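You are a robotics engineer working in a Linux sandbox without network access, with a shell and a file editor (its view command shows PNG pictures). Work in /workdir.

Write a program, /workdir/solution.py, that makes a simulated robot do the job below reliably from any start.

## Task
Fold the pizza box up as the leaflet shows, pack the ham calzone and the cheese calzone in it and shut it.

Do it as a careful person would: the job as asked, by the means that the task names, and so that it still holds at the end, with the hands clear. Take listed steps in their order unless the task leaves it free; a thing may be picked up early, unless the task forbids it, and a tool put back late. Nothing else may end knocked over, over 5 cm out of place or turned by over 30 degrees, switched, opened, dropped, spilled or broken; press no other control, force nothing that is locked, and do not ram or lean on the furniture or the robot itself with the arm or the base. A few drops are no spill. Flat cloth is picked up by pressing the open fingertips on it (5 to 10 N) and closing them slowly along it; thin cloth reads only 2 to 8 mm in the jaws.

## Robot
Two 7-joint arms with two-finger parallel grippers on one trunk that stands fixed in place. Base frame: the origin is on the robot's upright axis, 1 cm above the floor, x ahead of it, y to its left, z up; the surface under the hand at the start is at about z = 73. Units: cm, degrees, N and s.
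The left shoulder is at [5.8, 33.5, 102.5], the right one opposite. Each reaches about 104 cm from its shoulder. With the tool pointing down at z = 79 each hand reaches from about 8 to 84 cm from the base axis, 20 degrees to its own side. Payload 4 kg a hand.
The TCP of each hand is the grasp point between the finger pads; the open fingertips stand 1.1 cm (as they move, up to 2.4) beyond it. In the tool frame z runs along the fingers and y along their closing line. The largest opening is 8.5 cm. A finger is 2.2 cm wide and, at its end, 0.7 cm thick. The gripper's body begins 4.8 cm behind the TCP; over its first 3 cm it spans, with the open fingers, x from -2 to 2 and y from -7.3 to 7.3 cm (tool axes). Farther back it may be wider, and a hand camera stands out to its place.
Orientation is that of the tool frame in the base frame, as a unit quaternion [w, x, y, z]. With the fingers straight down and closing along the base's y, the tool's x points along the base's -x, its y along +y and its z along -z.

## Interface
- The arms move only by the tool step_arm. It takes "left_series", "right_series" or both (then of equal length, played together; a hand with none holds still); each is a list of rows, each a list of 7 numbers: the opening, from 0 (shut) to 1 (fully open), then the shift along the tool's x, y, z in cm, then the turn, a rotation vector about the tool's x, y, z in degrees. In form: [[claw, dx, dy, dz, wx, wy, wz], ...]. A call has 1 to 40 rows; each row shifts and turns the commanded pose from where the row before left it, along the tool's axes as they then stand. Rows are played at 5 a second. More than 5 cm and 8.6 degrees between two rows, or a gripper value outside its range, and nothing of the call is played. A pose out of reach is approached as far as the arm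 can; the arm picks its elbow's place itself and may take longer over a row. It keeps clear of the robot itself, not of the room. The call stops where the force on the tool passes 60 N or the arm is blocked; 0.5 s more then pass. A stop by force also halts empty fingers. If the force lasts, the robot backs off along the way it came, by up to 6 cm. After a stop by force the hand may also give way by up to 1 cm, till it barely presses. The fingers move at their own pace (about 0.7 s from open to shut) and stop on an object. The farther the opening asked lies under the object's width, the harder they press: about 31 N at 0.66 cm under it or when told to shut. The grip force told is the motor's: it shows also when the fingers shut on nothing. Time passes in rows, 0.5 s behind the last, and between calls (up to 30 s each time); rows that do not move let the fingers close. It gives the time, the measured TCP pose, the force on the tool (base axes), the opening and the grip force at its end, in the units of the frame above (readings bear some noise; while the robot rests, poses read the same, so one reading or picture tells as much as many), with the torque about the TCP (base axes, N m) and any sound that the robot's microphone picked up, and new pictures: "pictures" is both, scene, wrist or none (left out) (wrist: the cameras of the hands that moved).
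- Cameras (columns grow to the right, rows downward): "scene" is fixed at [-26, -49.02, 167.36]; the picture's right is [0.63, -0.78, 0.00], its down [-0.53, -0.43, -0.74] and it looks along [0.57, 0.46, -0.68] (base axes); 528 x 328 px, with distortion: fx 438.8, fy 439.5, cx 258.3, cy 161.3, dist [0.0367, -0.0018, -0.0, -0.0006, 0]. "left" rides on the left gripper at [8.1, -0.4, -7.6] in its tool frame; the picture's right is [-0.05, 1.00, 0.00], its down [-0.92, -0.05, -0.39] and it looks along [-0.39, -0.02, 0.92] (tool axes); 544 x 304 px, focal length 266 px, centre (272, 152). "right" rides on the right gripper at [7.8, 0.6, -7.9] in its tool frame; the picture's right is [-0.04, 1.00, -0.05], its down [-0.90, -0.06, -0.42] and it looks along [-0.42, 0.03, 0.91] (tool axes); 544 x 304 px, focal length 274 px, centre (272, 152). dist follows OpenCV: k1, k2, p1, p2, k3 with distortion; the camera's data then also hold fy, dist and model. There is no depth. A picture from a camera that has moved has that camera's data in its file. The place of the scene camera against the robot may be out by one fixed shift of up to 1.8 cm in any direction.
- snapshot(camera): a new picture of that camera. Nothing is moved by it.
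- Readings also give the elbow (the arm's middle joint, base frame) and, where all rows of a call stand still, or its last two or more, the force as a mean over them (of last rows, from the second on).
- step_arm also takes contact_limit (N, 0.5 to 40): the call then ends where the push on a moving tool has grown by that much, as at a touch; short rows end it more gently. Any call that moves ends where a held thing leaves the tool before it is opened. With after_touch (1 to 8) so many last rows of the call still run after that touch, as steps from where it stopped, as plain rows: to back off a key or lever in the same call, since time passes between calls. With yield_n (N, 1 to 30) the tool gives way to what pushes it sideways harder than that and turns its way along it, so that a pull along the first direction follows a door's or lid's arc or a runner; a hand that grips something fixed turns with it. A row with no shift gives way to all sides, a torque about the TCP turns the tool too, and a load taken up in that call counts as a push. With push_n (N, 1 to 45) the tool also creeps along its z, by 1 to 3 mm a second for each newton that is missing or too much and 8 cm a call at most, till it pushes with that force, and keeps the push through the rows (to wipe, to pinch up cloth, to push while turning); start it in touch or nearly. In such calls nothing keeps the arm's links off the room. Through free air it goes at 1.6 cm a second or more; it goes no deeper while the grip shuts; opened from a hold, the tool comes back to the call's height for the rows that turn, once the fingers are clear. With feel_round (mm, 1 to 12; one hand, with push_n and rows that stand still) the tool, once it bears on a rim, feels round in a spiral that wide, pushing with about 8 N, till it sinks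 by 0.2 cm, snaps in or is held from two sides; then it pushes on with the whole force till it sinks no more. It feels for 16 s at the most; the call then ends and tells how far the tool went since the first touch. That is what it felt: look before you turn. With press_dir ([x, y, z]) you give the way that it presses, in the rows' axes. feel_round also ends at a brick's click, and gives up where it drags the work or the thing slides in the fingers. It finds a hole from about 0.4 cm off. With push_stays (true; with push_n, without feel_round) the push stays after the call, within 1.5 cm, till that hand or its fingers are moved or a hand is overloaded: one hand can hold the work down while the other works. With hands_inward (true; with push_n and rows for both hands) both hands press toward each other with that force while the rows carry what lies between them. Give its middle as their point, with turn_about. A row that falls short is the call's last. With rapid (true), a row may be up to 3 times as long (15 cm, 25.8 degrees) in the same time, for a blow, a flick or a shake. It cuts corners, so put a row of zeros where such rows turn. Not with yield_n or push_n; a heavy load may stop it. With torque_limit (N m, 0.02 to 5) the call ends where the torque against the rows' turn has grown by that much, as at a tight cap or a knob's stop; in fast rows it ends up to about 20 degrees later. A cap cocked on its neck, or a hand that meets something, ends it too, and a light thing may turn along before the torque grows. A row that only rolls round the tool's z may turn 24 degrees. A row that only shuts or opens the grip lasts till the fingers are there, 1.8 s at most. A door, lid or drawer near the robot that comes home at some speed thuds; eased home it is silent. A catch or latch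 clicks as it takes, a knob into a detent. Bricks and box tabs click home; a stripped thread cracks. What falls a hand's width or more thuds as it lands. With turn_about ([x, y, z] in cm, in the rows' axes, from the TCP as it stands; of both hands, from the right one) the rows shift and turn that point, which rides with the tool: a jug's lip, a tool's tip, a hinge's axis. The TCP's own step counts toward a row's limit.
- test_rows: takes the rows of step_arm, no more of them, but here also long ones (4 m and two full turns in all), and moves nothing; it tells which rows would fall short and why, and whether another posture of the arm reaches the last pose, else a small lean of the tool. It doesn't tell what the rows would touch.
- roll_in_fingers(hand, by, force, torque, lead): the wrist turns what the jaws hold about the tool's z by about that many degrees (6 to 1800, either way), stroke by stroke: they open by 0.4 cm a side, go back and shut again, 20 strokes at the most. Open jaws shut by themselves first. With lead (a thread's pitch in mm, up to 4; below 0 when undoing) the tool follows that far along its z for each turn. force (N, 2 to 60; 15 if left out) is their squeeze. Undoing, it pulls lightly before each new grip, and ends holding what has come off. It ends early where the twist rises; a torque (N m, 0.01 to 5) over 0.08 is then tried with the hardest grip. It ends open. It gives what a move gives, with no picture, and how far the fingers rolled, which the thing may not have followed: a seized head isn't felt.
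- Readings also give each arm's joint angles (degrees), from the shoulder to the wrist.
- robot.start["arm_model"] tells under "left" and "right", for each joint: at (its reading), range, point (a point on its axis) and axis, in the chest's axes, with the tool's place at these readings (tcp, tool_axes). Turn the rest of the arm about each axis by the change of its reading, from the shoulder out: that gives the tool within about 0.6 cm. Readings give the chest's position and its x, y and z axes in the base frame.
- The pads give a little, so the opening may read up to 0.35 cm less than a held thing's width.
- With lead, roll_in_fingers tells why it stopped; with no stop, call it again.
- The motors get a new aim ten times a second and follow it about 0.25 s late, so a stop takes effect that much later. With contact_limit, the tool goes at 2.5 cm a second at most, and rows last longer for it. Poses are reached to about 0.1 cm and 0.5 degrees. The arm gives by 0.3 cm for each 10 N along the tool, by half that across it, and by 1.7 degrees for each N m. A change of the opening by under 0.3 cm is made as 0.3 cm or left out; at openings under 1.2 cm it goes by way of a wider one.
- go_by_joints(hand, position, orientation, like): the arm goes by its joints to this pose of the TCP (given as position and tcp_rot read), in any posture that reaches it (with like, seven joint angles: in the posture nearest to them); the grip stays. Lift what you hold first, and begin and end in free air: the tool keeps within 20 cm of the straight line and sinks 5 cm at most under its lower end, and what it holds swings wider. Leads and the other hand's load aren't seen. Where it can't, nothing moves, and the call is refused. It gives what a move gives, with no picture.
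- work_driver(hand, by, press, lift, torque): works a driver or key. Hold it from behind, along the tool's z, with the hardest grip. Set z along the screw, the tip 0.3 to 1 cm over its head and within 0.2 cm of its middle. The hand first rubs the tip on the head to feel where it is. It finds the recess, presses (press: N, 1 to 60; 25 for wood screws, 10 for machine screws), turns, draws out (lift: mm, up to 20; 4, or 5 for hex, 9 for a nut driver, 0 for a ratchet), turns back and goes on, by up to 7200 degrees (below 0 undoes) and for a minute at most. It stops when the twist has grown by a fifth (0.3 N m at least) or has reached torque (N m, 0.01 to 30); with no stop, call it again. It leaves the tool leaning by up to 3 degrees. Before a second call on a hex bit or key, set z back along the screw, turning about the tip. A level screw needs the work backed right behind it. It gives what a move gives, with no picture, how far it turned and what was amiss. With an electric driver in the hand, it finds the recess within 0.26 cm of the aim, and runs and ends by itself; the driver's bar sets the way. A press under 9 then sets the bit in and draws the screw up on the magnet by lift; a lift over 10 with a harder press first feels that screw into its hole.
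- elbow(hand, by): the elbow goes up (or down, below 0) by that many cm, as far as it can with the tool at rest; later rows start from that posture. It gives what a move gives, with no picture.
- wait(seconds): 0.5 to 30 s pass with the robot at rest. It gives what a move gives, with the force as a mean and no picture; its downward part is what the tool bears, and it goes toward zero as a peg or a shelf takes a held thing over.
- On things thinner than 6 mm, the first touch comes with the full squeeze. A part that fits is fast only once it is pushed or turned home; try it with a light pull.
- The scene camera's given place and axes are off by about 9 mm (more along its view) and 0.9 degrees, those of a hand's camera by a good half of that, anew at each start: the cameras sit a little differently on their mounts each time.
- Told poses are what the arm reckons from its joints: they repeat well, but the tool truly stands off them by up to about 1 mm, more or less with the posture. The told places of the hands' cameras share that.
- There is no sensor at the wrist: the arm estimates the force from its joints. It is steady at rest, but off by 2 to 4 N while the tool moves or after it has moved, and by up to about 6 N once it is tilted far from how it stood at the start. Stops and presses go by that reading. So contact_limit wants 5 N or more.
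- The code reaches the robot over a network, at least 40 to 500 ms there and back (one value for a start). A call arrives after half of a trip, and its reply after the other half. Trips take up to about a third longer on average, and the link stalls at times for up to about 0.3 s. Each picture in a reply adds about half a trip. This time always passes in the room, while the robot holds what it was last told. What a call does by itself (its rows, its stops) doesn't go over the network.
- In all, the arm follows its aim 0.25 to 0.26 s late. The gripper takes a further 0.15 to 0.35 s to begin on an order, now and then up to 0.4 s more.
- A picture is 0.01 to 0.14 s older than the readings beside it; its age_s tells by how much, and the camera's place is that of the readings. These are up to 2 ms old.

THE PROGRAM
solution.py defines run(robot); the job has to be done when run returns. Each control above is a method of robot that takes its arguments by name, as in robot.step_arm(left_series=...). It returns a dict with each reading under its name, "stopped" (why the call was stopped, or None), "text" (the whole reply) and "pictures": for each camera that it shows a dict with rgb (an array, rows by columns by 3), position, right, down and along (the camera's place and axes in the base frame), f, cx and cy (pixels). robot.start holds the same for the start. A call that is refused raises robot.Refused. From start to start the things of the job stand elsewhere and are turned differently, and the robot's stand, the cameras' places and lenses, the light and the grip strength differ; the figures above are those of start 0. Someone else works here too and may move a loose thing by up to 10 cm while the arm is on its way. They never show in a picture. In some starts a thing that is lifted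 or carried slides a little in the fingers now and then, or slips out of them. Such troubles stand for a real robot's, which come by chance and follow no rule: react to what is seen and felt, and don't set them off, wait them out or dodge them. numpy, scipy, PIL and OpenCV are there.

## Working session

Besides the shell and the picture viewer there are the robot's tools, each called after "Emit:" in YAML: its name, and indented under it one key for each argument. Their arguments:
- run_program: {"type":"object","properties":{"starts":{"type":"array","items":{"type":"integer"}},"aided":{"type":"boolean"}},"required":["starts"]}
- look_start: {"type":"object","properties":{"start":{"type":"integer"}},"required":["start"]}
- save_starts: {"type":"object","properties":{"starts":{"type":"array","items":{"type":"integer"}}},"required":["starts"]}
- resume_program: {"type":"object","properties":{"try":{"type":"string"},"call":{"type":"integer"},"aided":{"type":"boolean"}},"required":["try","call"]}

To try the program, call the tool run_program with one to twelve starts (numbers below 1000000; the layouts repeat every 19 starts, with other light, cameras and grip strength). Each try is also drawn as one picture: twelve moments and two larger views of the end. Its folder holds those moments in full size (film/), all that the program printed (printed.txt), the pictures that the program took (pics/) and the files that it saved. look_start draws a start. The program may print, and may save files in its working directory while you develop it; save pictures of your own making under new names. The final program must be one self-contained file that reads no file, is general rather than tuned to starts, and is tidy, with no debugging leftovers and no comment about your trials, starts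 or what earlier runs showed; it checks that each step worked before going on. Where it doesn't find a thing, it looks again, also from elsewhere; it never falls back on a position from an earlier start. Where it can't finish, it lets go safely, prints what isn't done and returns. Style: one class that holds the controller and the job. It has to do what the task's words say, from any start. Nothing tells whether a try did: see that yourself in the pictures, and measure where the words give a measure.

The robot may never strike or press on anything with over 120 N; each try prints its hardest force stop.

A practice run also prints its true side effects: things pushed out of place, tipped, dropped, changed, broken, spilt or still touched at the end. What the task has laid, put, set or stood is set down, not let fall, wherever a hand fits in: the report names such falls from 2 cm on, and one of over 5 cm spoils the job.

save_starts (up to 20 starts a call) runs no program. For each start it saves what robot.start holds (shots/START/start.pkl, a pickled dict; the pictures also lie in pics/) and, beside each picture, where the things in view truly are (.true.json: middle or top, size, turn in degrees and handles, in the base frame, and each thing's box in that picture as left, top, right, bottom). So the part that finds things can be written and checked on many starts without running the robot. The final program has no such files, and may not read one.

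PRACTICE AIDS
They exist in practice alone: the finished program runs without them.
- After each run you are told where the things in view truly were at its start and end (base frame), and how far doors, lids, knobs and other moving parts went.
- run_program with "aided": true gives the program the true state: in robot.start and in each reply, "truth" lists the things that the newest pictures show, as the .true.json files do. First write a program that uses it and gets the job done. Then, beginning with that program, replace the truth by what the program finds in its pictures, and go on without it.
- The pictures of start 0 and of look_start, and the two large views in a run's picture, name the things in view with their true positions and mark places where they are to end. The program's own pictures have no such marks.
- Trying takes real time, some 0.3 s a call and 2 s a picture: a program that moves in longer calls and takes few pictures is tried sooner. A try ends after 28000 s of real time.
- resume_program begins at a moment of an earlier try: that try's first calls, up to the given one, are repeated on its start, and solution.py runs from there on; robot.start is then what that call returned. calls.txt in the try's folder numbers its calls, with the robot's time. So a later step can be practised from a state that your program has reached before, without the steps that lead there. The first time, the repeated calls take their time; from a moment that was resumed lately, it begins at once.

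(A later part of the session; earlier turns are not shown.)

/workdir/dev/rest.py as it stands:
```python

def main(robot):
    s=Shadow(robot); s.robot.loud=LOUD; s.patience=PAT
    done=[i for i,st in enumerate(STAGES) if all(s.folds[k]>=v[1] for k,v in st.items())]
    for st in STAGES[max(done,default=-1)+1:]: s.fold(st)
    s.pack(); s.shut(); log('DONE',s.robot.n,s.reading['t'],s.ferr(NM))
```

```bash
cd /workdir; cat src/00_head.py src/10_init.py src/20_motion.py
```

```text
"""Folds a pizza box from its blank, packs two calzones in it and shuts it.

One hand pins the card to the table while the other raises a panel by its edge and
bends it well past upright, so that it stays up after springing back.

Units are cm, degrees and N. The box frame has its origin on the table under the middle
of the box's floor, y toward the lid, x to the right and z up.
"""
from contextlib import suppress
from functools import partial
from itertools import product
from types import SimpleNamespace

import cv2
import numpy as np
from scipy.ndimage import gaussian_filter, grey_erosion
from scipy.optimize import least_squares
from scipy.spatial.transform import Rotation

X, Y, Z = np.eye(3)
HANDS = ("left", "right")
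OTHER = {"left": "right", "right": "left"}

# The arms: link lengths, joint senses and the joint angles that a plan may use.
UPPER_ARM, FOREARM, WRIST_TO_TCP = 42.08, 31.43, 30.95
JOINT_SENSE = {"left": np.array([-1, 1, 1, 1, 1, 1, 1]), "right": np.array([1, 1, -1, 1, -1, 1, -1])}
JOINT_LIMIT = np.array([160, 118, 160, 139, 160, 110, 163])
JOINT_GIVE, TIP_GIVE = 7.8e-6, 0.0355
PIN_FORCE, PIN_REACH = 38, 69
AWKWARD = 7
SWIVELS = np.array([-45, -30, -15, 0, 15, 30, 45])

# The gripper: its stroke, the end face of the shut fingers and balls (x, y, z, radius) that cover it.
JAW_STROKE, FINGER_WIDTH, FINGER_THICKNESS, TIP = 8.5, 2.2, 0.68, 2.4
HAND_BALLS = np.array([
    (0, 0, 1.3, 1.3), (0, 0, -1, 1.7), (0, 1.5, -3.5, 2), (0, -1.5, -3.5, 2), (0, 4.1, -7, 2.4), (0, -4.1, -7, 2.4),
    (0, 0, -8, 3.8), (0, 0, -11.5, 4), (0, 0, -16, 4.6), (0, 0, -21, 4.6), (8, 0, -9, 2.7), (-4, 0, -11, 2.5),
    (5.5, 2.5, -15.5, 2.7), (5.5, -2.5, -15.5, 2.7), (0, 0, -26, 4.7), (0, 0, -31, 5.2)])
RADII = np.r_[HAND_BALLS[:, 3], 4.5, 4.5, 4.5, 4.8, 6, 5.3, 5.3, 5.5]
WRIST_BALL = 14

# The blank: half the floor's width, panel lengths and where the lid's creases lie.
CARD, CREASE_TORQUE = 0.3, 28
HALF, WALL, WALL_TOP, INNER_WALL = 7.65, 4.3, 0.7, 4.0
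EAR_CREASE, FRONT_EAR, BACK_EAR = 7.33, 5.4, 4.86
LID_HALF, LID_END, WING, FLAP = 7.2, 26.26, 3.4, 3.4
LID, FRONT = LID_END - HALF - WALL, WALL + WALL_TOP + INNER_WALL
FRONT_PINS = [(x, y, CARD, abs(x) / 8) for x, y in ((0, 3.5), (3, 3), (-3, 3), (0, 1))]

# The creases in the leaflet's order: the angle at which each comes to rest, and the least that will do.
STAGES = [{"side-1": (94, 78), "side1": (94, 78)},
          {"ear-1-1": (85, 62), "ear1-1": (85, 62), "ear-11": (85, 62), "ear11": (85, 62)},
          {"front": (43, 28)}, {"top": (38, 20)}, {"inner": (90, 70)},
          {"wing-1": (88, 74), "wing1": (88, 74), "flap": (57, 42)}, {"back": (22, 12)}, {"lid": (23, 10)}]
RESTS = {name: rest for stage in STAGES for name, (rest, _) in stage.items()}
FOLLOWERS = {"side-1": {"ear-1-1": -43, "ear-11": -43}, "side1": {"ear1-1": -43, "ear11": -43},
             "ear-11": {"side-1": 84}, "ear11": {"side1": 84}, "top": {"front": 32}, "lid": {"back": 46},
             "inner": {"side-1": 90, "side1": 90, "ear-1-1": 90, "ear1-1": 90, "front": 90, "top": 90}}
OUTCOMES = {"side-1": {"side-1": range(0, 96, 3), "ear-1-1": (0, -43), "ear-11": (0, -43)},
            "side1": {"side1": range(0, 96, 3), "ear1-1": (0, -43), "ear11": (0, -43)},
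            "top": {"front": range(15, 60, 4), "top": range(0, 60, 6)},
            "inner": {"front": range(25, 75, 5), "top": (35, 50), "inner": (0, 35)},
            "lid": {"back": range(10, 65, 4), "lid": range(0, 40, 6)},
            "shut": {"back": range(35, 91, 5), "lid": range(20, 80, 5), "flap": (58,)}}
TRAY_STEPS, LID_STEPS = list(RESTS)[:9], list(RESTS)[9:] + ["shut"]

# The other things: heights that the arms keep above, a calzone's outline and changes of colour that mark edges.
STOVE_HEIGHT, POT_HEIGHT, LEAFLET_HEIGHT, LEAFLET_LEAN, BOARD, CALZONE_HEIGHT = 23, 43, 27, 15, 1.0, 2.5
CALZONE = np.c_[[0, 2.5, 4.7, 5.1, 4.7, 3.6, 1.95, 0, -1.95, -3.6, -4.7, -5.1, -4.7, -2.5, 0],
                [-2.35, -2.3, -2.05, -1.5, 0, 1.2, 2.05, 2.35, 2.05, 1.2, 0, -1.5, -2.05, -2.3, -2.35], np.zeros(15)]
BERTHS, PERCHED = np.array([(-2.9, 0.4, CARD), (2.9, 0.4, CARD)]), 1.9
BRIGHTER, WARMER = np.array([0.2, 0.4, 0.4]), np.array([1.0, 0, -1])


def cos(angle):
    return np.cos(np.radians(angle))


def sin(angle):
    return np.sin(np.radians(angle))


def norm(vectors):
    return np.linalg.norm(vectors, axis=-1)


def unit(vectors):
    return vectors / np.maximum(norm(vectors), 1e-9)[..., None]


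def bearing(vectors):
    """The directions of vectors as seen from above."""
    return np.degrees(np.arctan2(vectors[..., 1], vectors[..., 0]))


def turn(axis, angles):
    """Rotation matrices about an axis."""
    vectors = np.radians(angles)[..., None] * np.asarray(axis, float)
    return Rotation.from_rotvec(vectors.reshape(-1, 3)).as_matrix().reshape(vectors.shape + (3,))


def attitude(heading, lean=0, toward=0):
    """Tool axes with the fingers down, the camera on the side of `heading` and the wrist leaning `toward`."""
    return turn([-sin(toward), cos(toward), 0], lean) @ turn(Z, heading) @ np.diag([1.0, -1, -1])


def attitudes(headings, towards, leans=(14, 28)):
    """Choices of tool axes, upright or leaning, each with a cost."""
    return [(attitude(heading, lean, toward), lean / 14) for heading in headings
            for lean, toward in [(0, 0), *product(leans, towards)]]


def face_normal(outline):
    return unit(np.cross(outline, np.roll(outline, -1, 0)).sum(0))


def along_line(corners, spacing):
    """Evenly spaced points on a chain of straight lines."""
    corners = np.asarray(corners, float)
    parts = [np.linspace(a, b, int(norm(b - a) / spacing) + 1, endpoint=False) for a, b in zip(corners, corners[1:])]
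    return np.vstack(parts + [corners[-1:]])


class PizzaBoxPacker:
    """The controller and the job. A step that cannot be done raises RuntimeError."""


    def __init__(self, robot):
        self.robot, self.reading = robot, robot.start
        chest = np.array(robot.start["chest position"])
        self.shoulder = {"left": chest + (6, 33, 0), "right": chest + (6, -33, 0)}
        self.aim = {hand: self.pose(hand) for hand in HANDS}
        self.opening = {hand: min(robot.start[hand + "_width"], JAW_STROKE) for hand in HANDS}
        self.pinning, self.gripping, self.relief, self.clicks = None, None, Z * 3, 0
        self.packed, self.loose, self.berths, self.slipped_at = [], [], [], None
        self.cameras, self.mounts = {}, {camera: np.zeros(6) for camera in ("scene", *HANDS)}
        for hand, (place, axes) in self.aim.items():
            picture = robot.start["pictures"][hand]
            self.cameras[hand] = (picture["position"] - place) @ axes, unit(picture["along"] @ axes + 0.7 * Z)
        self.table, self.table_middle, self.table_edges, self.obstacles, self.patches = 74.0, None, None, {}, []
        self.box, self.folds = np.zeros(3), dict.fromkeys(RESTS, 0.0)
        points, _, out, _ = self.rims(self.folds)
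        self.cut = np.isinf(self.first_hit(self.panels(self.folds).values(), Z * 99, points + 0.05 * out))

    # ---- Moving the hands ----

    def pose(self, hand):
        w, x, y, z = self.reading[hand + "_tcp_rot"]
        return np.array(self.reading[hand + "_position"], float), Rotation.from_quat([x, y, z, w]).as_matrix()

    def force(self, hand):
        return np.array(self.reading[hand + "_wrist_force"], float)

    def rows(self, hand, poses, pace):
        """Rows that lead in straight lines through poses (place, axes and maybe opening), at most `pace` cm each."""
        rows = []
        for goal, goal_axes, *opening in poses:
            (place, axes), width = self.aim[hand], self.opening[hand]
            widen = opening[0] - width if opening else 0
            spin = Rotation.from_matrix(axes.T @ goal_axes).as_rotvec(degrees=True)
            count = int(np.ceil(max(1, norm(goal - place) / pace, abs(widen) / pace, norm(spin) / 8)))
            for step in range(count):
                shift = (axes @ turn(spin, step / count)).T @ (goal - place)
                claw = np.clip((width + widen * (step + 1) / count) / JAW_STROKE, 0, 1)
                rows.append([claw, *(shift / count), *(spin / count)])
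            self.aim[hand], self.opening[hand] = (goal, goal_axes), width + widen
        return np.array(rows).tolist()

    def glide(self, hand, poses=(), pace=3.0, rest=0, **options):
        """Moves through the poses and rests for some rows. Returns False where a touch or a slip ended the move."""
        if len(poses):
            balls = self.balls_along(hand, poses)
            for gaps in self.gap(balls, self.balls_now(OTHER[hand]), RADII), self.room_gap(balls):
                if gaps.min() < min(gaps[0] - 0.3, -0.7):
                    raise RuntimeError(f"the {hand} arm has no room for its move")
        rows = self.rows(hand, poses, pace)
        rows += self.rows(hand, [self.aim[hand]] * rest, pace)
        for first in range(0, len(rows), 40):
            self.reading = self.robot.step_arm(**{hand + "_series": rows[first:first + 40]}, **options)
            self.clicks += (self.reading.get("heard") or "").count("click")
            stop = self.reading["stopped"]
            if stop:
                self.aim = {each: self.pose(each) for each in HANDS}
                if "as much as was asked" in stop or "left the tool" in stop or "blocked" in stop and "push_n" in options:
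                    return False
                raise RuntimeError(stop)
        if any("out of reach" in key for key in self.reading):
            goal, self.aim[hand] = self.aim[hand][0], self.pose(hand)
            if norm(goal - self.aim[hand][0]) > 1.5:
                raise RuntimeError(f"the {hand} arm falls short")
        return True

    def stroke(self, hand, poses, pace=0.5, rest=0, limit=40):
        """Moves slowly through poses on the card, and gives up where the push grows by `limit`."""
        if not self.glide(hand, poses, pace, rest, contact_limit=limit):
            if "left the tool" not in self.reading["stopped"]:
                raise RuntimeError(f"something is in the {hand} hand's way")
            if self.opening[hand] > 0:
                self.opening[hand] = self.reading[hand + "_width"]
            nearest = np.argmin([norm(pose[0] - self.aim[hand][0]) for pose in poses])
            self.stroke(hand, poses[nearest:], pace, rest, limit)

    def descend(self, hand, *poses):
        """Comes down through poses that ought to be free."""
        self.stroke(hand, poses, limit=12)

    def touches(self, hand, pose, pace):
        """Feels its way toward a pose. Returns whether something stopped it twice at the same place."""
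        short = np.inf
        while not self.glide(hand, [pose], pace, contact_limit=5):
            short, before = norm(pose[0] - self.aim[hand][0]), short
            if short > before - 0.12:
                return True
        return False

    def set_jaws(self, hand, width):
        if abs(width - self.opening[hand]) > 0.05:
            self.opening[hand] = float(np.clip(width, 0, JAW_STROKE))
            any(self.glide(hand, rest=2) for _ in range(3))

    def give(self, hand):
        """The matrix that tells how far the fingertips give way under a force."""
        places, axes, _ = self.place_arm(hand, self.posture(hand)[0] + np.eye(5, 7, -1))
        tips = places + TIP * axes[..., 2]
        levers = np.degrees(tips[1:] - tips[0])
        return JOINT_GIVE * levers.T @ levers + TIP_GIVE * np.eye(3)

    def pin(self, hand, place, axes):
        """Comes down on the card at this pose and keeps pressing it straight on the table, as hard as the arm can."""
        force = PIN_FORCE * min(1, (PIN_REACH / norm((place + TIP * axes[:, 2] - self.shoulder[hand])[:2])) ** 2)
        give = self.give(hand)
        up = unit(give @ Z)
        self.descend(hand, (place + up * 0.8, axes))
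        idle, load, press = self.force(hand), np.zeros(3), dict(push_stays=True, press_dir=(axes.T @ -up).tolist())
        for _ in range(6):
            if norm(load[:2]) < 6 and self.force(hand)[2] > 0.9 * force:
                break
            eased = [(self.aim[hand][0] + give[:, :2] @ load[:2], axes)] if load[2] > 10 else []
            if not self.glide(hand, eased, pace=0.4, rest=2 if eased else 6, push_n=force * up[2], **press):
                force *= 0.8
            load = self.force(hand) - idle
        self.relief = place + up * 0.8 - self.aim[hand][0] + give[:, 2] * load[2]
        self.pinning, self.aim[hand] = hand, self.pose(hand)
        if load[2] < force / 2:
            raise RuntimeError("the holding hand does not bear on the box")

    def unpin(self):
        """Takes the holding hand's push back the way it was built up, so that the box is not dragged."""
        hand, self.pinning = self.pinning, None
        if hand:
            place, axes = self.aim[hand] = self.pose(hand)
            self.glide(hand, [(place + self.relief, axes), (place + self.relief + Z, axes)], pace=0.8)
            self.aim[hand] = self.pose(hand)

    def rise(self, hand, height=8):
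        """Lifts the fingertips to this height over the table, straight up or along the tool, as there is more room."""
        place, axes = self.pose(hand)
        missing = self.table + height - (place + TIP * axes[:, 2])[2]
        if missing > 1.2:
            ways = [[(place + way * missing * part, axes) for part in (0.5, 1)] for way in (Z, axes[:, 2] / axes[2, 2])]
            balls = np.array([self.balls_along(hand, way)[1:] for way in ways])
            gaps = np.minimum(self.gap(balls, self.balls_now(OTHER[hand]), RADII), self.room_gap(balls))
            best = np.minimum(gaps.min(1), 1.5).argmax()
            self.stand_aside(OTHER[hand], balls[best], 0)
            self.glide(hand, ways[best][-1:])

    def let_go(self):
        """Opens the jaws a little from what they hold; a calzone is first set down."""
        hand = self.gripping
        if hand:
            place, axes = self.pose(hand)
            drop = (place + TIP * axes[:, 2])[2] - self.table - BOARD
            if self.opening[hand] > 3 and drop > 1.5:
                self.touches(hand, (place - Z * drop, axes), 0.4)
            self.gripping = None
            self.set_jaws(hand, max(self.reading[hand + "_width"] + 0.9, 2.5))

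    def withdraw(self, hand):
        """Lifts the hand clear and shuts it; where it catches card in shutting, it lets go and tries higher up."""
        for height in (12, 20) if self.opening[hand] else (8, 20):
            self.rise(hand, height)
            self.set_jaws(hand, 0)
            if self.reading[hand + "_width"] < 0.12:
                return
            self.set_jaws(hand, 2.5)
        raise RuntimeError(f"the {hand} hand does not come free")

    def free_hands(self):
        """Takes both hands off the work, last the one that holds it down or else the lower one."""
        self.let_go()
        if self.pinning:
            with suppress(RuntimeError):
                self.rise(OTHER[self.pinning])
        self.unpin()
        for hand in sorted(HANDS, key=lambda each: -self.pose(each)[0][2]):
            self.withdraw(hand)

    # ---- The arms' postures and what they may hit ----

    def solve_arm(self, hand, places, axes, swivels):
        """Joint angles and elbows for tool poses, with the elbow swung to the left by `swivels`."""
        shoulder = self.shoulder[hand]
        reach = places - WRIST_TO_TCP * axes[..., 2] - shoulder
        span, ahead = norm(reach)[..., None], unit(reach)
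        up = unit(Z - ahead * ahead[..., 2:])
        foot = np.minimum((UPPER_ARM ** 2 - FOREARM ** 2 + span ** 2) / (2 * span), UPPER_ARM - 1e-3)
        aside = up * cos(swivels)[..., None] + np.cross(up, ahead) * sin(swivels)[..., None]
        upper = foot * ahead + np.sqrt(UPPER_ARM ** 2 - foot ** 2) * aside
        u, f = unit(upper), unit(reach - upper)
        hinge = unit(np.cross(u, f))
        wrist = np.stack([np.cross(hinge, f), hinge, f], -2) @ axes
        joints = np.degrees(np.stack([
            np.arctan2(u[..., 1], u[..., 0]), np.arccos(u[..., 2]),
            np.arctan2(hinge[..., 2], -np.cross(hinge, u)[..., 2]), np.arccos(np.clip((u * f).sum(-1), -1, 1)),
            np.arctan2(wrist[..., 1, 2], wrist[..., 0, 2]), np.arccos(np.clip(wrist[..., 2, 2], -1, 1)),
            np.arctan2(-wrist[..., 2, 1], wrist[..., 2, 0])], -1))
        flipped = joints * [1, 1, 1, 1, 1, -1, 1] + [0, 0, 0, 0, 180, 0, 180]
        joints = np.where(abs(joints[..., 4:5]) > 100, flipped, joints)
        return (joints * JOINT_SENSE[hand] + 180) % 360 - 180, shoulder + upper

    def place_arm(self, hand, joints):
        """Tool poses and elbows for joint angles."""
        q = np.moveaxis(joints * JOINT_SENSE[hand], -1, 0)
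        upper = turn(Z, q[0]) @ turn(Y, q[1]) @ turn(Z, q[2])
        fore = upper @ turn(Y, q[3])
        axes = fore @ turn(Z, q[4]) @ turn(Y, q[5]) @ turn(Z, q[6] + 180)
        elbows = self.shoulder[hand] + UPPER_ARM * upper[..., 2]
        return elbows + FOREARM * fore[..., 2] + WRIST_TO_TCP * axes[..., 2], axes, elbows

    def posture(self, hand):
        """The model's joint angles and swivel that match the readings."""
        swivels = np.arange(-100.0, 101)
        joints, elbows = self.solve_arm(hand, *self.pose(hand), swivels)
        best = norm(elbows - self.reading[hand + "_elbow"]).argmin()
        read = np.array(self.reading[hand + "_joint angles"])
        twins = np.array([joints[best], joints[best] * [1, 1, 1, 1, 1, -1, 1] + [0, 0, 0, 0, 180, 0, 180]])
        offsets = (twins - read + 180) % 360 - 180
        return read + offsets[norm(offsets).argmin()], swivels[best]

    def balls(self, hand, places, axes, elbows):
        """Centres of the balls that cover the hand and the arm."""
        gripper = places[..., None, :] + HAND_BALLS[:, :3] @ np.swapaxes(axes, -1, -2)
        wrists, elbows = (places - WRIST_TO_TCP * axes[..., 2])[..., None, :], elbows[..., None, :]
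        fore = wrists + (elbows - wrists) * np.linspace(0.2, 1, 5)[:, None]
        upper = elbows + (self.shoulder[hand] - elbows) * np.linspace(0.2, 0.6, 3)[:, None]
        return np.concatenate([np.broadcast_to(gripper, fore.shape[:-2] + gripper.shape[-2:]), fore, upper], -2)

    def balls_now(self, hand):
        return self.balls(hand, *self.pose(hand), np.array(self.reading[hand + "_elbow"]))

    def follow(self, hand, places, axes, swivels):
        """Joint angles and elbows along strokes (..., key poses, ...): the elbow swings so that the joints move least."""
        keys = []
        for pose in zip(np.moveaxis(places, -2, 0), np.moveaxis(axes, -3, 0)):
            if keys:
                joints, nudged = (self.solve_arm(hand, *pose, swivels + nudge)[0] for nudge in (0, 1))
                slope, change = (np.array([nudged - joints, joints - keys[-1][0]]) + 90) % 180 - 90
                swivels = swivels - np.clip((slope * change).sum(-1) / (slope ** 2).sum(-1), -30, 30)
            keys.append(self.solve_arm(hand, *pose, swivels))
        return [np.stack(part, -2) for part in zip(*keys)]

    def balls_along(self, hand, poses):
        places, axes = (np.array([pose[part] for pose in (self.pose(hand), *poses)]) for part in (0, 1))
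        return self.balls(hand, places, axes, self.follow(hand, places, axes, self.posture(hand)[1])[1])

    @staticmethod
    def gap(balls, others, other_radii, first=0):
        """Least distance from each set of an arm's balls (from the `first` on) to some other balls."""
        radii, balls = RADII[first:balls.shape[-2]], balls[..., first:, :]
        squares = (balls ** 2).sum(-1)[..., None] + (others ** 2).sum(-1) - 2 * balls @ others.T
        return ((np.sqrt(np.maximum(squares, 0)) - other_radii).min(-1, initial=99) - radii).min(-1)

    def distance(self, points, kind=""):
        """How far each point is from the nearest obstacle of a kind; obstacles are bounded by planes."""
        gaps = np.full(points.shape[:-1], 99.0)
        for name, planes in self.obstacles.items():
            if kind in name:
                gaps = np.minimum(gaps, (points @ planes[:, :3].T - planes[:, 3]).max(-1))
        return gaps

    def room_gap(self, balls):
        """Least distance from each set of an arm's balls to the room. The fingers may touch the table and food to pack."""
        things = (self.distance(balls) - RADII)[..., 2 if self.loose else 0:]
        return np.minimum(things.min(-1), (balls[..., 2] - self.table - RADII)[..., 4:].min(-1))

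    def postures(self, hand, places, axes, costs):
        """The usable postures for candidate strokes (n, key poses, ...), cheapest first."""
        index, swivels = np.repeat(np.arange(len(places)), len(SWIVELS)), np.tile(SWIVELS, len(places))
        joints, elbows = self.follow(hand, places[index], axes[index], swivels)
        slack = np.minimum((JOINT_LIMIT - abs(joints)).min((1, 2)), joints[..., 3].min(1) - 24)
        keep = (slack > 0) & (abs(np.diff(joints, axis=1)) < 90).all((1, 2))
        index, swivels, joints, elbows, slack = index[keep], swivels[keep], joints[keep], elbows[keep], slack[keep]
        balls = self.balls(hand, places[index], axes[index], elbows)
        gaps = self.room_gap(balls).min(1)
        costs = (np.asarray(costs)[index] + (swivels / 45) ** 2 + np.maximum(0, 1 - slack / 15)
                 + np.maximum(0, 2 - gaps / 2) + np.maximum(0, 2 - abs(joints[..., 5]).min(1) / 10)
                 + abs(joints[:, 0] - self.reading[hand + "_joint angles"]).max(1) / 150)
        order = [i for i in costs.argsort() if gaps[i] > 0.5]
        return SimpleNamespace(index=index[order], swivels=swivels[order], balls=balls[order], costs=costs[order])

    def routes(self, hand, pose, swivel):
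        """Yields chains of joint angles that lead to a pose without touching anything, shortest first."""
        start, start_swivel = self.posture(hand)
        goal = self.solve_arm(hand, *pose, np.array(swivel))[0]
        others, card = self.balls_now(OTHER[hand]), self.to_base(self.card_points(self.folds))

        def gaps(joints):
            balls = self.balls(hand, *self.place_arm(hand, joints))
            return np.stack([self.room_gap(balls) - 1.5, self.gap(balls, others, RADII) - 1.5,
                             self.gap(balls, card, 1.0), balls[..., 0, 2] - self.table - 5,
                             (JOINT_LIMIT + 5 - abs(joints)).min(-1), joints[..., 3] - 15], -1)

        def lifted(joints, end, end_swivel):
            place, axes = end
            home = unit((self.shoulder[hand] - place) * (1, 1, 0))
            shifts = np.array([Z * rise + home * back for rise, back in product((0, 5, 12, 20), (0, 7, 16))])
            vias = self.solve_arm(hand, place + shifts, axes, np.array(end_swivel))[0]
            return np.vstack([joints, vias[1:]])

        def clear(a, b):
            key = a.tobytes() + b.tobytes()
            if key not in known:
                known[key] = (gaps(np.linspace(a, b, int(abs(b - a).max() / 2) + 3)) > least).all()
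            return known[key]

        known, (at_start, at_goal) = {}, gaps(np.array([start, goal]))
        least = np.minimum(np.minimum(at_start, np.maximum(at_goal, -1.2)) - 0.3, 0)
        chains = []
        for out, back in product(lifted(start, self.pose(hand), start_swivel), lifted(goal, pose, swivel)):
            for middle in (out, np.r_[out[:6], back[6]], np.r_[back[:6], out[6]]):
                chain = np.array([start, out, middle, back, goal])
                chains.append(chain[np.r_[True, np.diff(chain, axis=0).any(1)]])
        chains.sort(key=lambda chain: (abs(np.diff(chain, axis=0)).max(1) + 20).sum())
        return (chain[1:] for chain in chains if all(map(clear, chain, chain[1:])))

    def try_travel(self, hand, pose, swivel):
        """Takes the hand through free air to a pose. Returns whether there was a way."""
        chain = next(self.routes(hand, pose, swivel), None)
        for joints in () if chain is None else chain:
            self.swing(hand, joints)
        return chain is not None

    def swing(self, hand, joints):
        """Goes straight to these joint angles, or else leads the tool along the same way by rows."""
        places, turns, _ = self.place_arm(hand, np.linspace(self.posture(hand)[0], joints, 9)[1:])
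        try:
            self.reading = self.robot.go_by_joints(
                hand=hand, position=places[-1].tolist(), like=joints.tolist(),
                orientation=np.roll(Rotation.from_matrix(turns[-1]).as_quat(), 1).tolist())
        except self.robot.Refused:
            self.glide(hand, list(zip(places, turns)))
        self.aim[hand] = places[-1], turns[-1]
        if self.reading["stopped"]:
            self.aim = {each: self.pose(each) for each in HANDS}
            raise RuntimeError(f"the {hand} arm was stopped on its way")

    def stand_aside(self, hand, keep_clear, margin):
        """Parks the hand well away from the other arm's postures in `keep_clear` if it is within `margin` of them."""
        others, radii = keep_clear.reshape(-1, 3), np.tile(RADII, len(keep_clear))
        if hand in (self.pinning, self.gripping) or self.gap(self.balls_now(hand), others, radii) > margin:
            return
        place, axes = self.pose(hand)
        heading = bearing(axes[:, 0])
        spots = [(self.shoulder[hand] * (1, 1, 0) + (x, y, self.table + z), attitude(angle)) for x, y, z, angle in
                 product(range(16, 60, 8), range(-32, 33, 8), (14, 24, 34, 44), (heading, -60, 0, 60))]
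        places, turns = (np.array(part)[:, None] for part in zip(*spots))
        found = self.postures(hand, places, turns, norm(places[:, 0] - place) / 15)
        gaps = np.minimum(self.gap(found.balls[:, 0], others, radii),
                          self.gap(found.balls[:, 0], self.balls_now(OTHER[hand]), RADII) + 1)
        costs = found.costs + np.maximum(12 - gaps, 0) * (margin + 2) / 8
        for i in [i for i in costs.argsort() if gaps[i] > 3][:25]:
            if self.try_travel(hand, spots[found.index[i]], found.swivels[i]):
                return
        raise RuntimeError(f"the {hand} hand finds no room to stand aside")

    def travel(self, hand, pose, swivel, stroke_balls):
        """Takes the hand to the pose where a stroke begins; the other hand makes way unless it holds the box."""
        self.stand_aside(OTHER[hand], stroke_balls, 1.5)
        if not self.try_travel(hand, pose, swivel):
            self.stand_aside(OTHER[hand], np.vstack([stroke_balls, [self.balls_now(hand)]]), 9)
            if not self.try_travel(hand, pose, swivel):
                raise RuntimeError(f"the {hand} hand finds no free way")
```

```bash
cd /workdir; cat /tmp/s1.py; cat dev/dbg.py; cat dev/res.sh; cat dev/mk.py; ls shots | tr '\n' ' '
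```

```text
from off import *
d='/workdir/runs/079_start58'
print(sorted(f.split('/')[-1] for f in glob.glob(d+'/pics/*.png')))
reading,T,B,D=pickle.load(open(d+'/view1.pkl','rb'))
s=PizzaBoxPacker.__new__(PizzaBoxPacker); s.__dict__.update(D); s.reading=reading
V=[]
for c in ('left','right','scene'):
    pic=json.load(open(f'{d}/pics/000_{c}.json')); pic['rgb']=np.array(Image.open(f'{d}/pics/000_{c}.png').convert('RGB')); v=s.view(c,pic); v.rgb=pic['rgb']; V.append(v)
fb=s.fit_box
def spy(*a,**k):
    b=s.box; r=fb(*a,**k); print(b,s.box,round(s.table,1),round(r,2)); return r
s.fit_box=spy
print(s.search_box(V,calibrate=True,table_doubt=1),B)
s.box=B; s.fit_box(V,calibrate=True,table_doubt=1); print([len(s.find_borders(v,.2).index) for v in V])
sheet([cv2.resize(overlay(s,v),(816,456)) for v in V[::2]])

import pickle, base64, traceback, time
np.set_printoptions(precision=1,suppress=True,linewidth=200)
_log=open('log.txt','w'); _all=open('all.txt','w')
def log(*a,both=True):
    for f in (_log,_all) if both else (_all,): f.write(' '.join(map(str,a))+'\n'); f.flush()
SH={'left side':'LS','right side':'RS','left front ear':'LFE','right front ear':'RFE','left back ear':'LBE','right back ear':'RBE','front wall':'FW','wall top':'WT','inner wall':'IW','back wall':'BW','lid':'LID','left lid wing':'LW','right lid wing':'RW','lid flap':'FL'}
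class Spy:
    def __init__(s,r): s.r=r; s.start=r.start; s.Refused=r.Refused; s.n=0; s.T={}; s.shown={}; s.job=None; s.loud=False; s.see(r.start)
    def see(s,rep):
        s.new={t['name'].replace('pizza box ',''):t for t in rep.get('truth') or []}; s.T.update(s.new)
    def changes(s):
        out=[]
        for k,v in SH.items():
            if k in s.new and abs(s.new[k]['now']-s.shown.get(k,0))>1.5: s.shown[k]=s.new[k]['now']; out.append(f"{v}={s.shown[k]:.0f}")
        for k in ('pizza box','ham calzone','cheese calzone'):
            b=s.new.get(k)
            if b:
                v=np.array([*b['centre'],b['yaw'],b['tilt']])
                if (abs(v-s.shown.get(k,0))>[.15,.15,.15,1.5,1.5]).any(): s.shown[k]=v; out.append(f'{k[:3]}{v}')
        return ' '.join(out)
    def __getattr__(s,name):
        def call(**kw):
            g=''
            if name=='go_by_joints':
                j=s.job; h=kw['hand']; B=j.balls(h,*j.place_arm(h,np.linspace(j.posture(h)[0],kw['like'],12))); O=j.balls_now(OTHER[h])
                g='gaps '+' '.join(f'{v[0]:.1f}/{v.min():.1f}/{v[-1]:.1f}' for v in (j.gap(B,O[k:],RADII[k:],k) for k in (0,14)))
            try: rep=getattr(s.r,name)(**kw)
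            except s.Refused as e: log('REFUSED',name,g or str(e)[:150]); raise
            s.n+=1; s.see(rep); j=s.job; out=f"{s.n} {name[:4]} t={rep.get('t')}"
            for h in HANDS:
                if (h+'_series' in kw or kw.get('hand')==h) and h+'_position' in rep:
                    R=Rotation.from_quat(np.roll(rep[h+'_tcp_rot'],-1)).as_matrix(); p=np.array(rep[h+'_position']); w=rep[h+'_width']
                    tip=TIP+5.715*(np.sqrt(1-(w/11.43-0.103)**2)-0.9947)
                    out+=f" {h[0]}{j.to_box(p+R[:,2]*tip)} F{np.round(rep[h+'_wrist_force']@turn(Z,j.box[2])).astype(int)}"+(f" w{w} g{rep[h+'_finger_force']:.0f}" if w>0.05 else '')
            if j.pinning and j.pinning+'_position' in rep:
                d=(rep[j.pinning+'_position']-j.aim[j.pinning][0])@turn(Z,j.box[2])
                if abs(d-s.shown.get('d',0)).max()>.15: s.shown['d']=d; out+=f' pin{d}'
            ex={k:v for k,v in rep.items() if k not in ('text','taken','t','truth','pictures','chest position','chest axes','head pan, tilt') and v is not None and not k.startswith(('left_','right_'))}
            ex={k[:150]:str(v)[:90] for k,v in ex.items() if 'stopped in' not in k and 'joints allow' not in k}
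            log(out,g,'#',s.changes(),ex or '',both=s.loud or any('so far' not in k and 'left the tool' not in v and not ('changed by as much' in v and kw.get('contact_limit',9)<7) for k,v in ex.items()))
            return rep
        return call
class Dbg(PizzaBoxPacker):
    loose=packed=[]; slipped_at=None
    def __init__(s,robot):
        spy=Spy(robot); spy.job=s
        if STATE:
            d=pickle.loads(base64.b64decode(STATE)); spy.n=d.pop('n'); spy.T=d.pop('T')|spy.T; s.__dict__.update(d); s.robot=spy
            s.reading=spy.wait(seconds=0.5)
        else: super().__init__(spy)
    def mark(s,tag):
        r=s.robot
        log(f'== {tag} call {r.n} t={s.reading["t"]} box{s.box}',' '.join(f"{v}={r.T[k]['now']:.0f}"+'?'*(k not in r.new) for k,v in SH.items() if k in r.T and abs(r.T[k]['now'])>1))
        pickle.dump({k:v for k,v in s.__dict__.items() if k not in('robot','reading')}|{'n':r.n,'T':r.T},open(f'state{r.n}.pkl','wb'))
    def snap(s,*cams):
        for c in cams or ('scene',): s.robot.snapshot(camera=c)
    def true_box(s):
        T=s.robot.new; b=s.robot.T['pizza box']; c=np.array(b['centre'][:2]); yaw=b['yaw']
        P={'left side':(-7.65,0),'right side':(7.65,0),'front wall':(0,-7.65),'back wall':(0,7.65)}
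        A=np.array([v for k,v in P.items() if k in T]+[(0,0)]); B=np.array([T[k]['pivot'][:2] for k in P if k in T]+[c])
        if len(A)>3:
            yaw=np.degrees(np.angle((((B-B.mean(0))@[1,1j])*((A-A.mean(0))@[1,-1j])).sum())); c=B.mean(0)-turn(Z,yaw)[:2,:2]@A.mean(0)
        return np.array([*c,yaw])
class Stop(Exception): pass
class Shadow(Dbg):
    patience=0
    def err(s):
        if 'pizza box' not in s.robot.new: return '[?]'
        d=(s.box-s.true_box()+180)%360-180; d[:2]=(d*(1,1,0)@turn(Z,s.box[2]))[:2]; return str(d)
    def ferr(s,names=None):
        T=s.robot.new; return ' '.join(f"{SH[v]}={s.folds[k]:.0f}/{T[v]['now']:.0f}" for k,v in NM.items() if v in T and (k in (names or ()) or abs(s.folds[k]-T[v]['now'])>8))
    def note(s,e):
        tb=traceback.extract_tb(e.__traceback__); log('!!',s.robot.n,str(e)[:110],'<',' '.join(f.name for f in tb[1:]))
        s.patience-='work is out of reach' not in str(e)
        if s.patience<0: s.snap('scene'); raise Stop()
        return e
    def fit_box(s,views,**k):
        s.share=super().fit_box(views,**k); return s.share
    def view(s,*a):
        v=super().view(*a)
        if len(a)<2 or not a[1]: pickle.dump((s.reading|{'pictures':None},s.robot.new,s.true_box(),{k:x for k,x in s.__dict__.items() if k not in('robot','reading','last') and not callable(x)}),open(f'view{s.robot.n}.pkl','wb'))
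        return v
    def track_box(s,hands):
        b=s.box.copy()
        try: super().track_box(hands)
        finally: log(f'  track {s.robot.n} {s.share:.2f} moved{s.box-b} err{s.err()}',both=s.share<.55 or 'pizza box' in s.robot.new and (abs((s.box-s.true_box()+180)%360-180)>(.4,.4,1.5)).any())
    def inspect(s,creases=()):
        try: return super().inspect(creases)
        finally: log(f'  inspect {s.robot.n} {s.share:.2f} err{s.err()}',s.ferr(creases)); s.save()
    def save(s):
        r=s.robot; pickle.dump({k:v for k,v in s.__dict__.items() if k not in('robot','reading','last','patience') and not callable(v)}|{'n':r.n,'T':r.T},open(f'state{r.n}.pkl','wb'))
    def survey(s,p):
        super().survey(p); T=s.robot.T
        log(f'survey {s.robot.n} box{s.box} err{s.err()} table {s.table:.2f}/{T["pizza box"]["centre"][2]-.15:.2f}'); s.save()
    def perform(s,step,plan=None):
        plan=plan or next(step); L=step.gi_frame.f_locals
        ln=lambda a:f'{np.degrees(np.arccos(min(1,-a[2,2]))):.0f}'
        if plan.cost<np.inf: log(s.robot.n,step.__name__,*[L[k] for k in ('name','sx','sy') if k in L],L['way'][-1] if 'way' in L else '',plan.hand[0],f'c{plan.cost:.1f} lean',ln(plan.poses[-1][1]),ln(plan.pin.pose[1]) if plan.pin else '')
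        super().perform(step,plan)
    def pack_one(s,plan):
        c,berth=plan.calzone,plan.berth
        if plan.cost<np.inf: log(s.robot.n,'pack',c.place,c.yaw,berth[0],plan.hand[0],f'c{plan.cost:.1f} l{np.degrees(np.arccos(-plan.tag[0][2,2])):.0f} spin{plan.tag[1]:.0f} h{plan.tag[2]}')
        super().pack_one(plan)
NM={'side-1':'left side','side1':'right side','ear-1-1':'left front ear','ear1-1':'right front ear','ear-11':'left back ear','ear11':'right back ear','front':'front wall','top':'wall top','inner':'inner wall','back':'back wall','lid':'lid','wing-1':'left lid wing','wing1':'right lid wing','flap':'lid flap'}
def run(robot):
    try: main(robot)
    except Stop: pass
    except Exception: log('\n'.join(l[:160] for l in traceback.format_exc().split('\n') if '^^' not in l)[-700:])
#!/bin/bash
# res.sh RUN CALL LOUD PATIENCE: build a solution that carries on from a saved state
cd /workdir; (echo "LOUD=${3:-0}; PAT=${4:-0}"; cat dev/rest.py) > /tmp/rest.py; python3 dev/mk.py /tmp/rest.py runs/$1/state$2.pkl
"""mk.py final | mk.py EXPERIMENT.py [STATE.pkl]"""
import sys,glob,base64
s=''.join(open(f).read() for f in sorted(glob.glob('/workdir/src/*.py')))
open('/workdir/dev/core.py','w').write(s)
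if len(sys.argv)>1:
    if sys.argv[1]!='final':
        st=base64.b64encode(open(sys.argv[2],'rb').read()).decode() if len(sys.argv)>2 else ''
        s+=f'\nSTATE="{st}"\n'+open('/workdir/dev/dbg.py').read()+open(sys.argv[1]).read()
    compile(s,'s','exec'); open('/workdir/solution.py','w').write(s)
0 1 10 1000 11 12 13 14 15 16 17 18 19 2 2001 22 23 26 3 3002 33 38 4 4003 41 42 45 5 5004 52 57 6 7 8 9 
```

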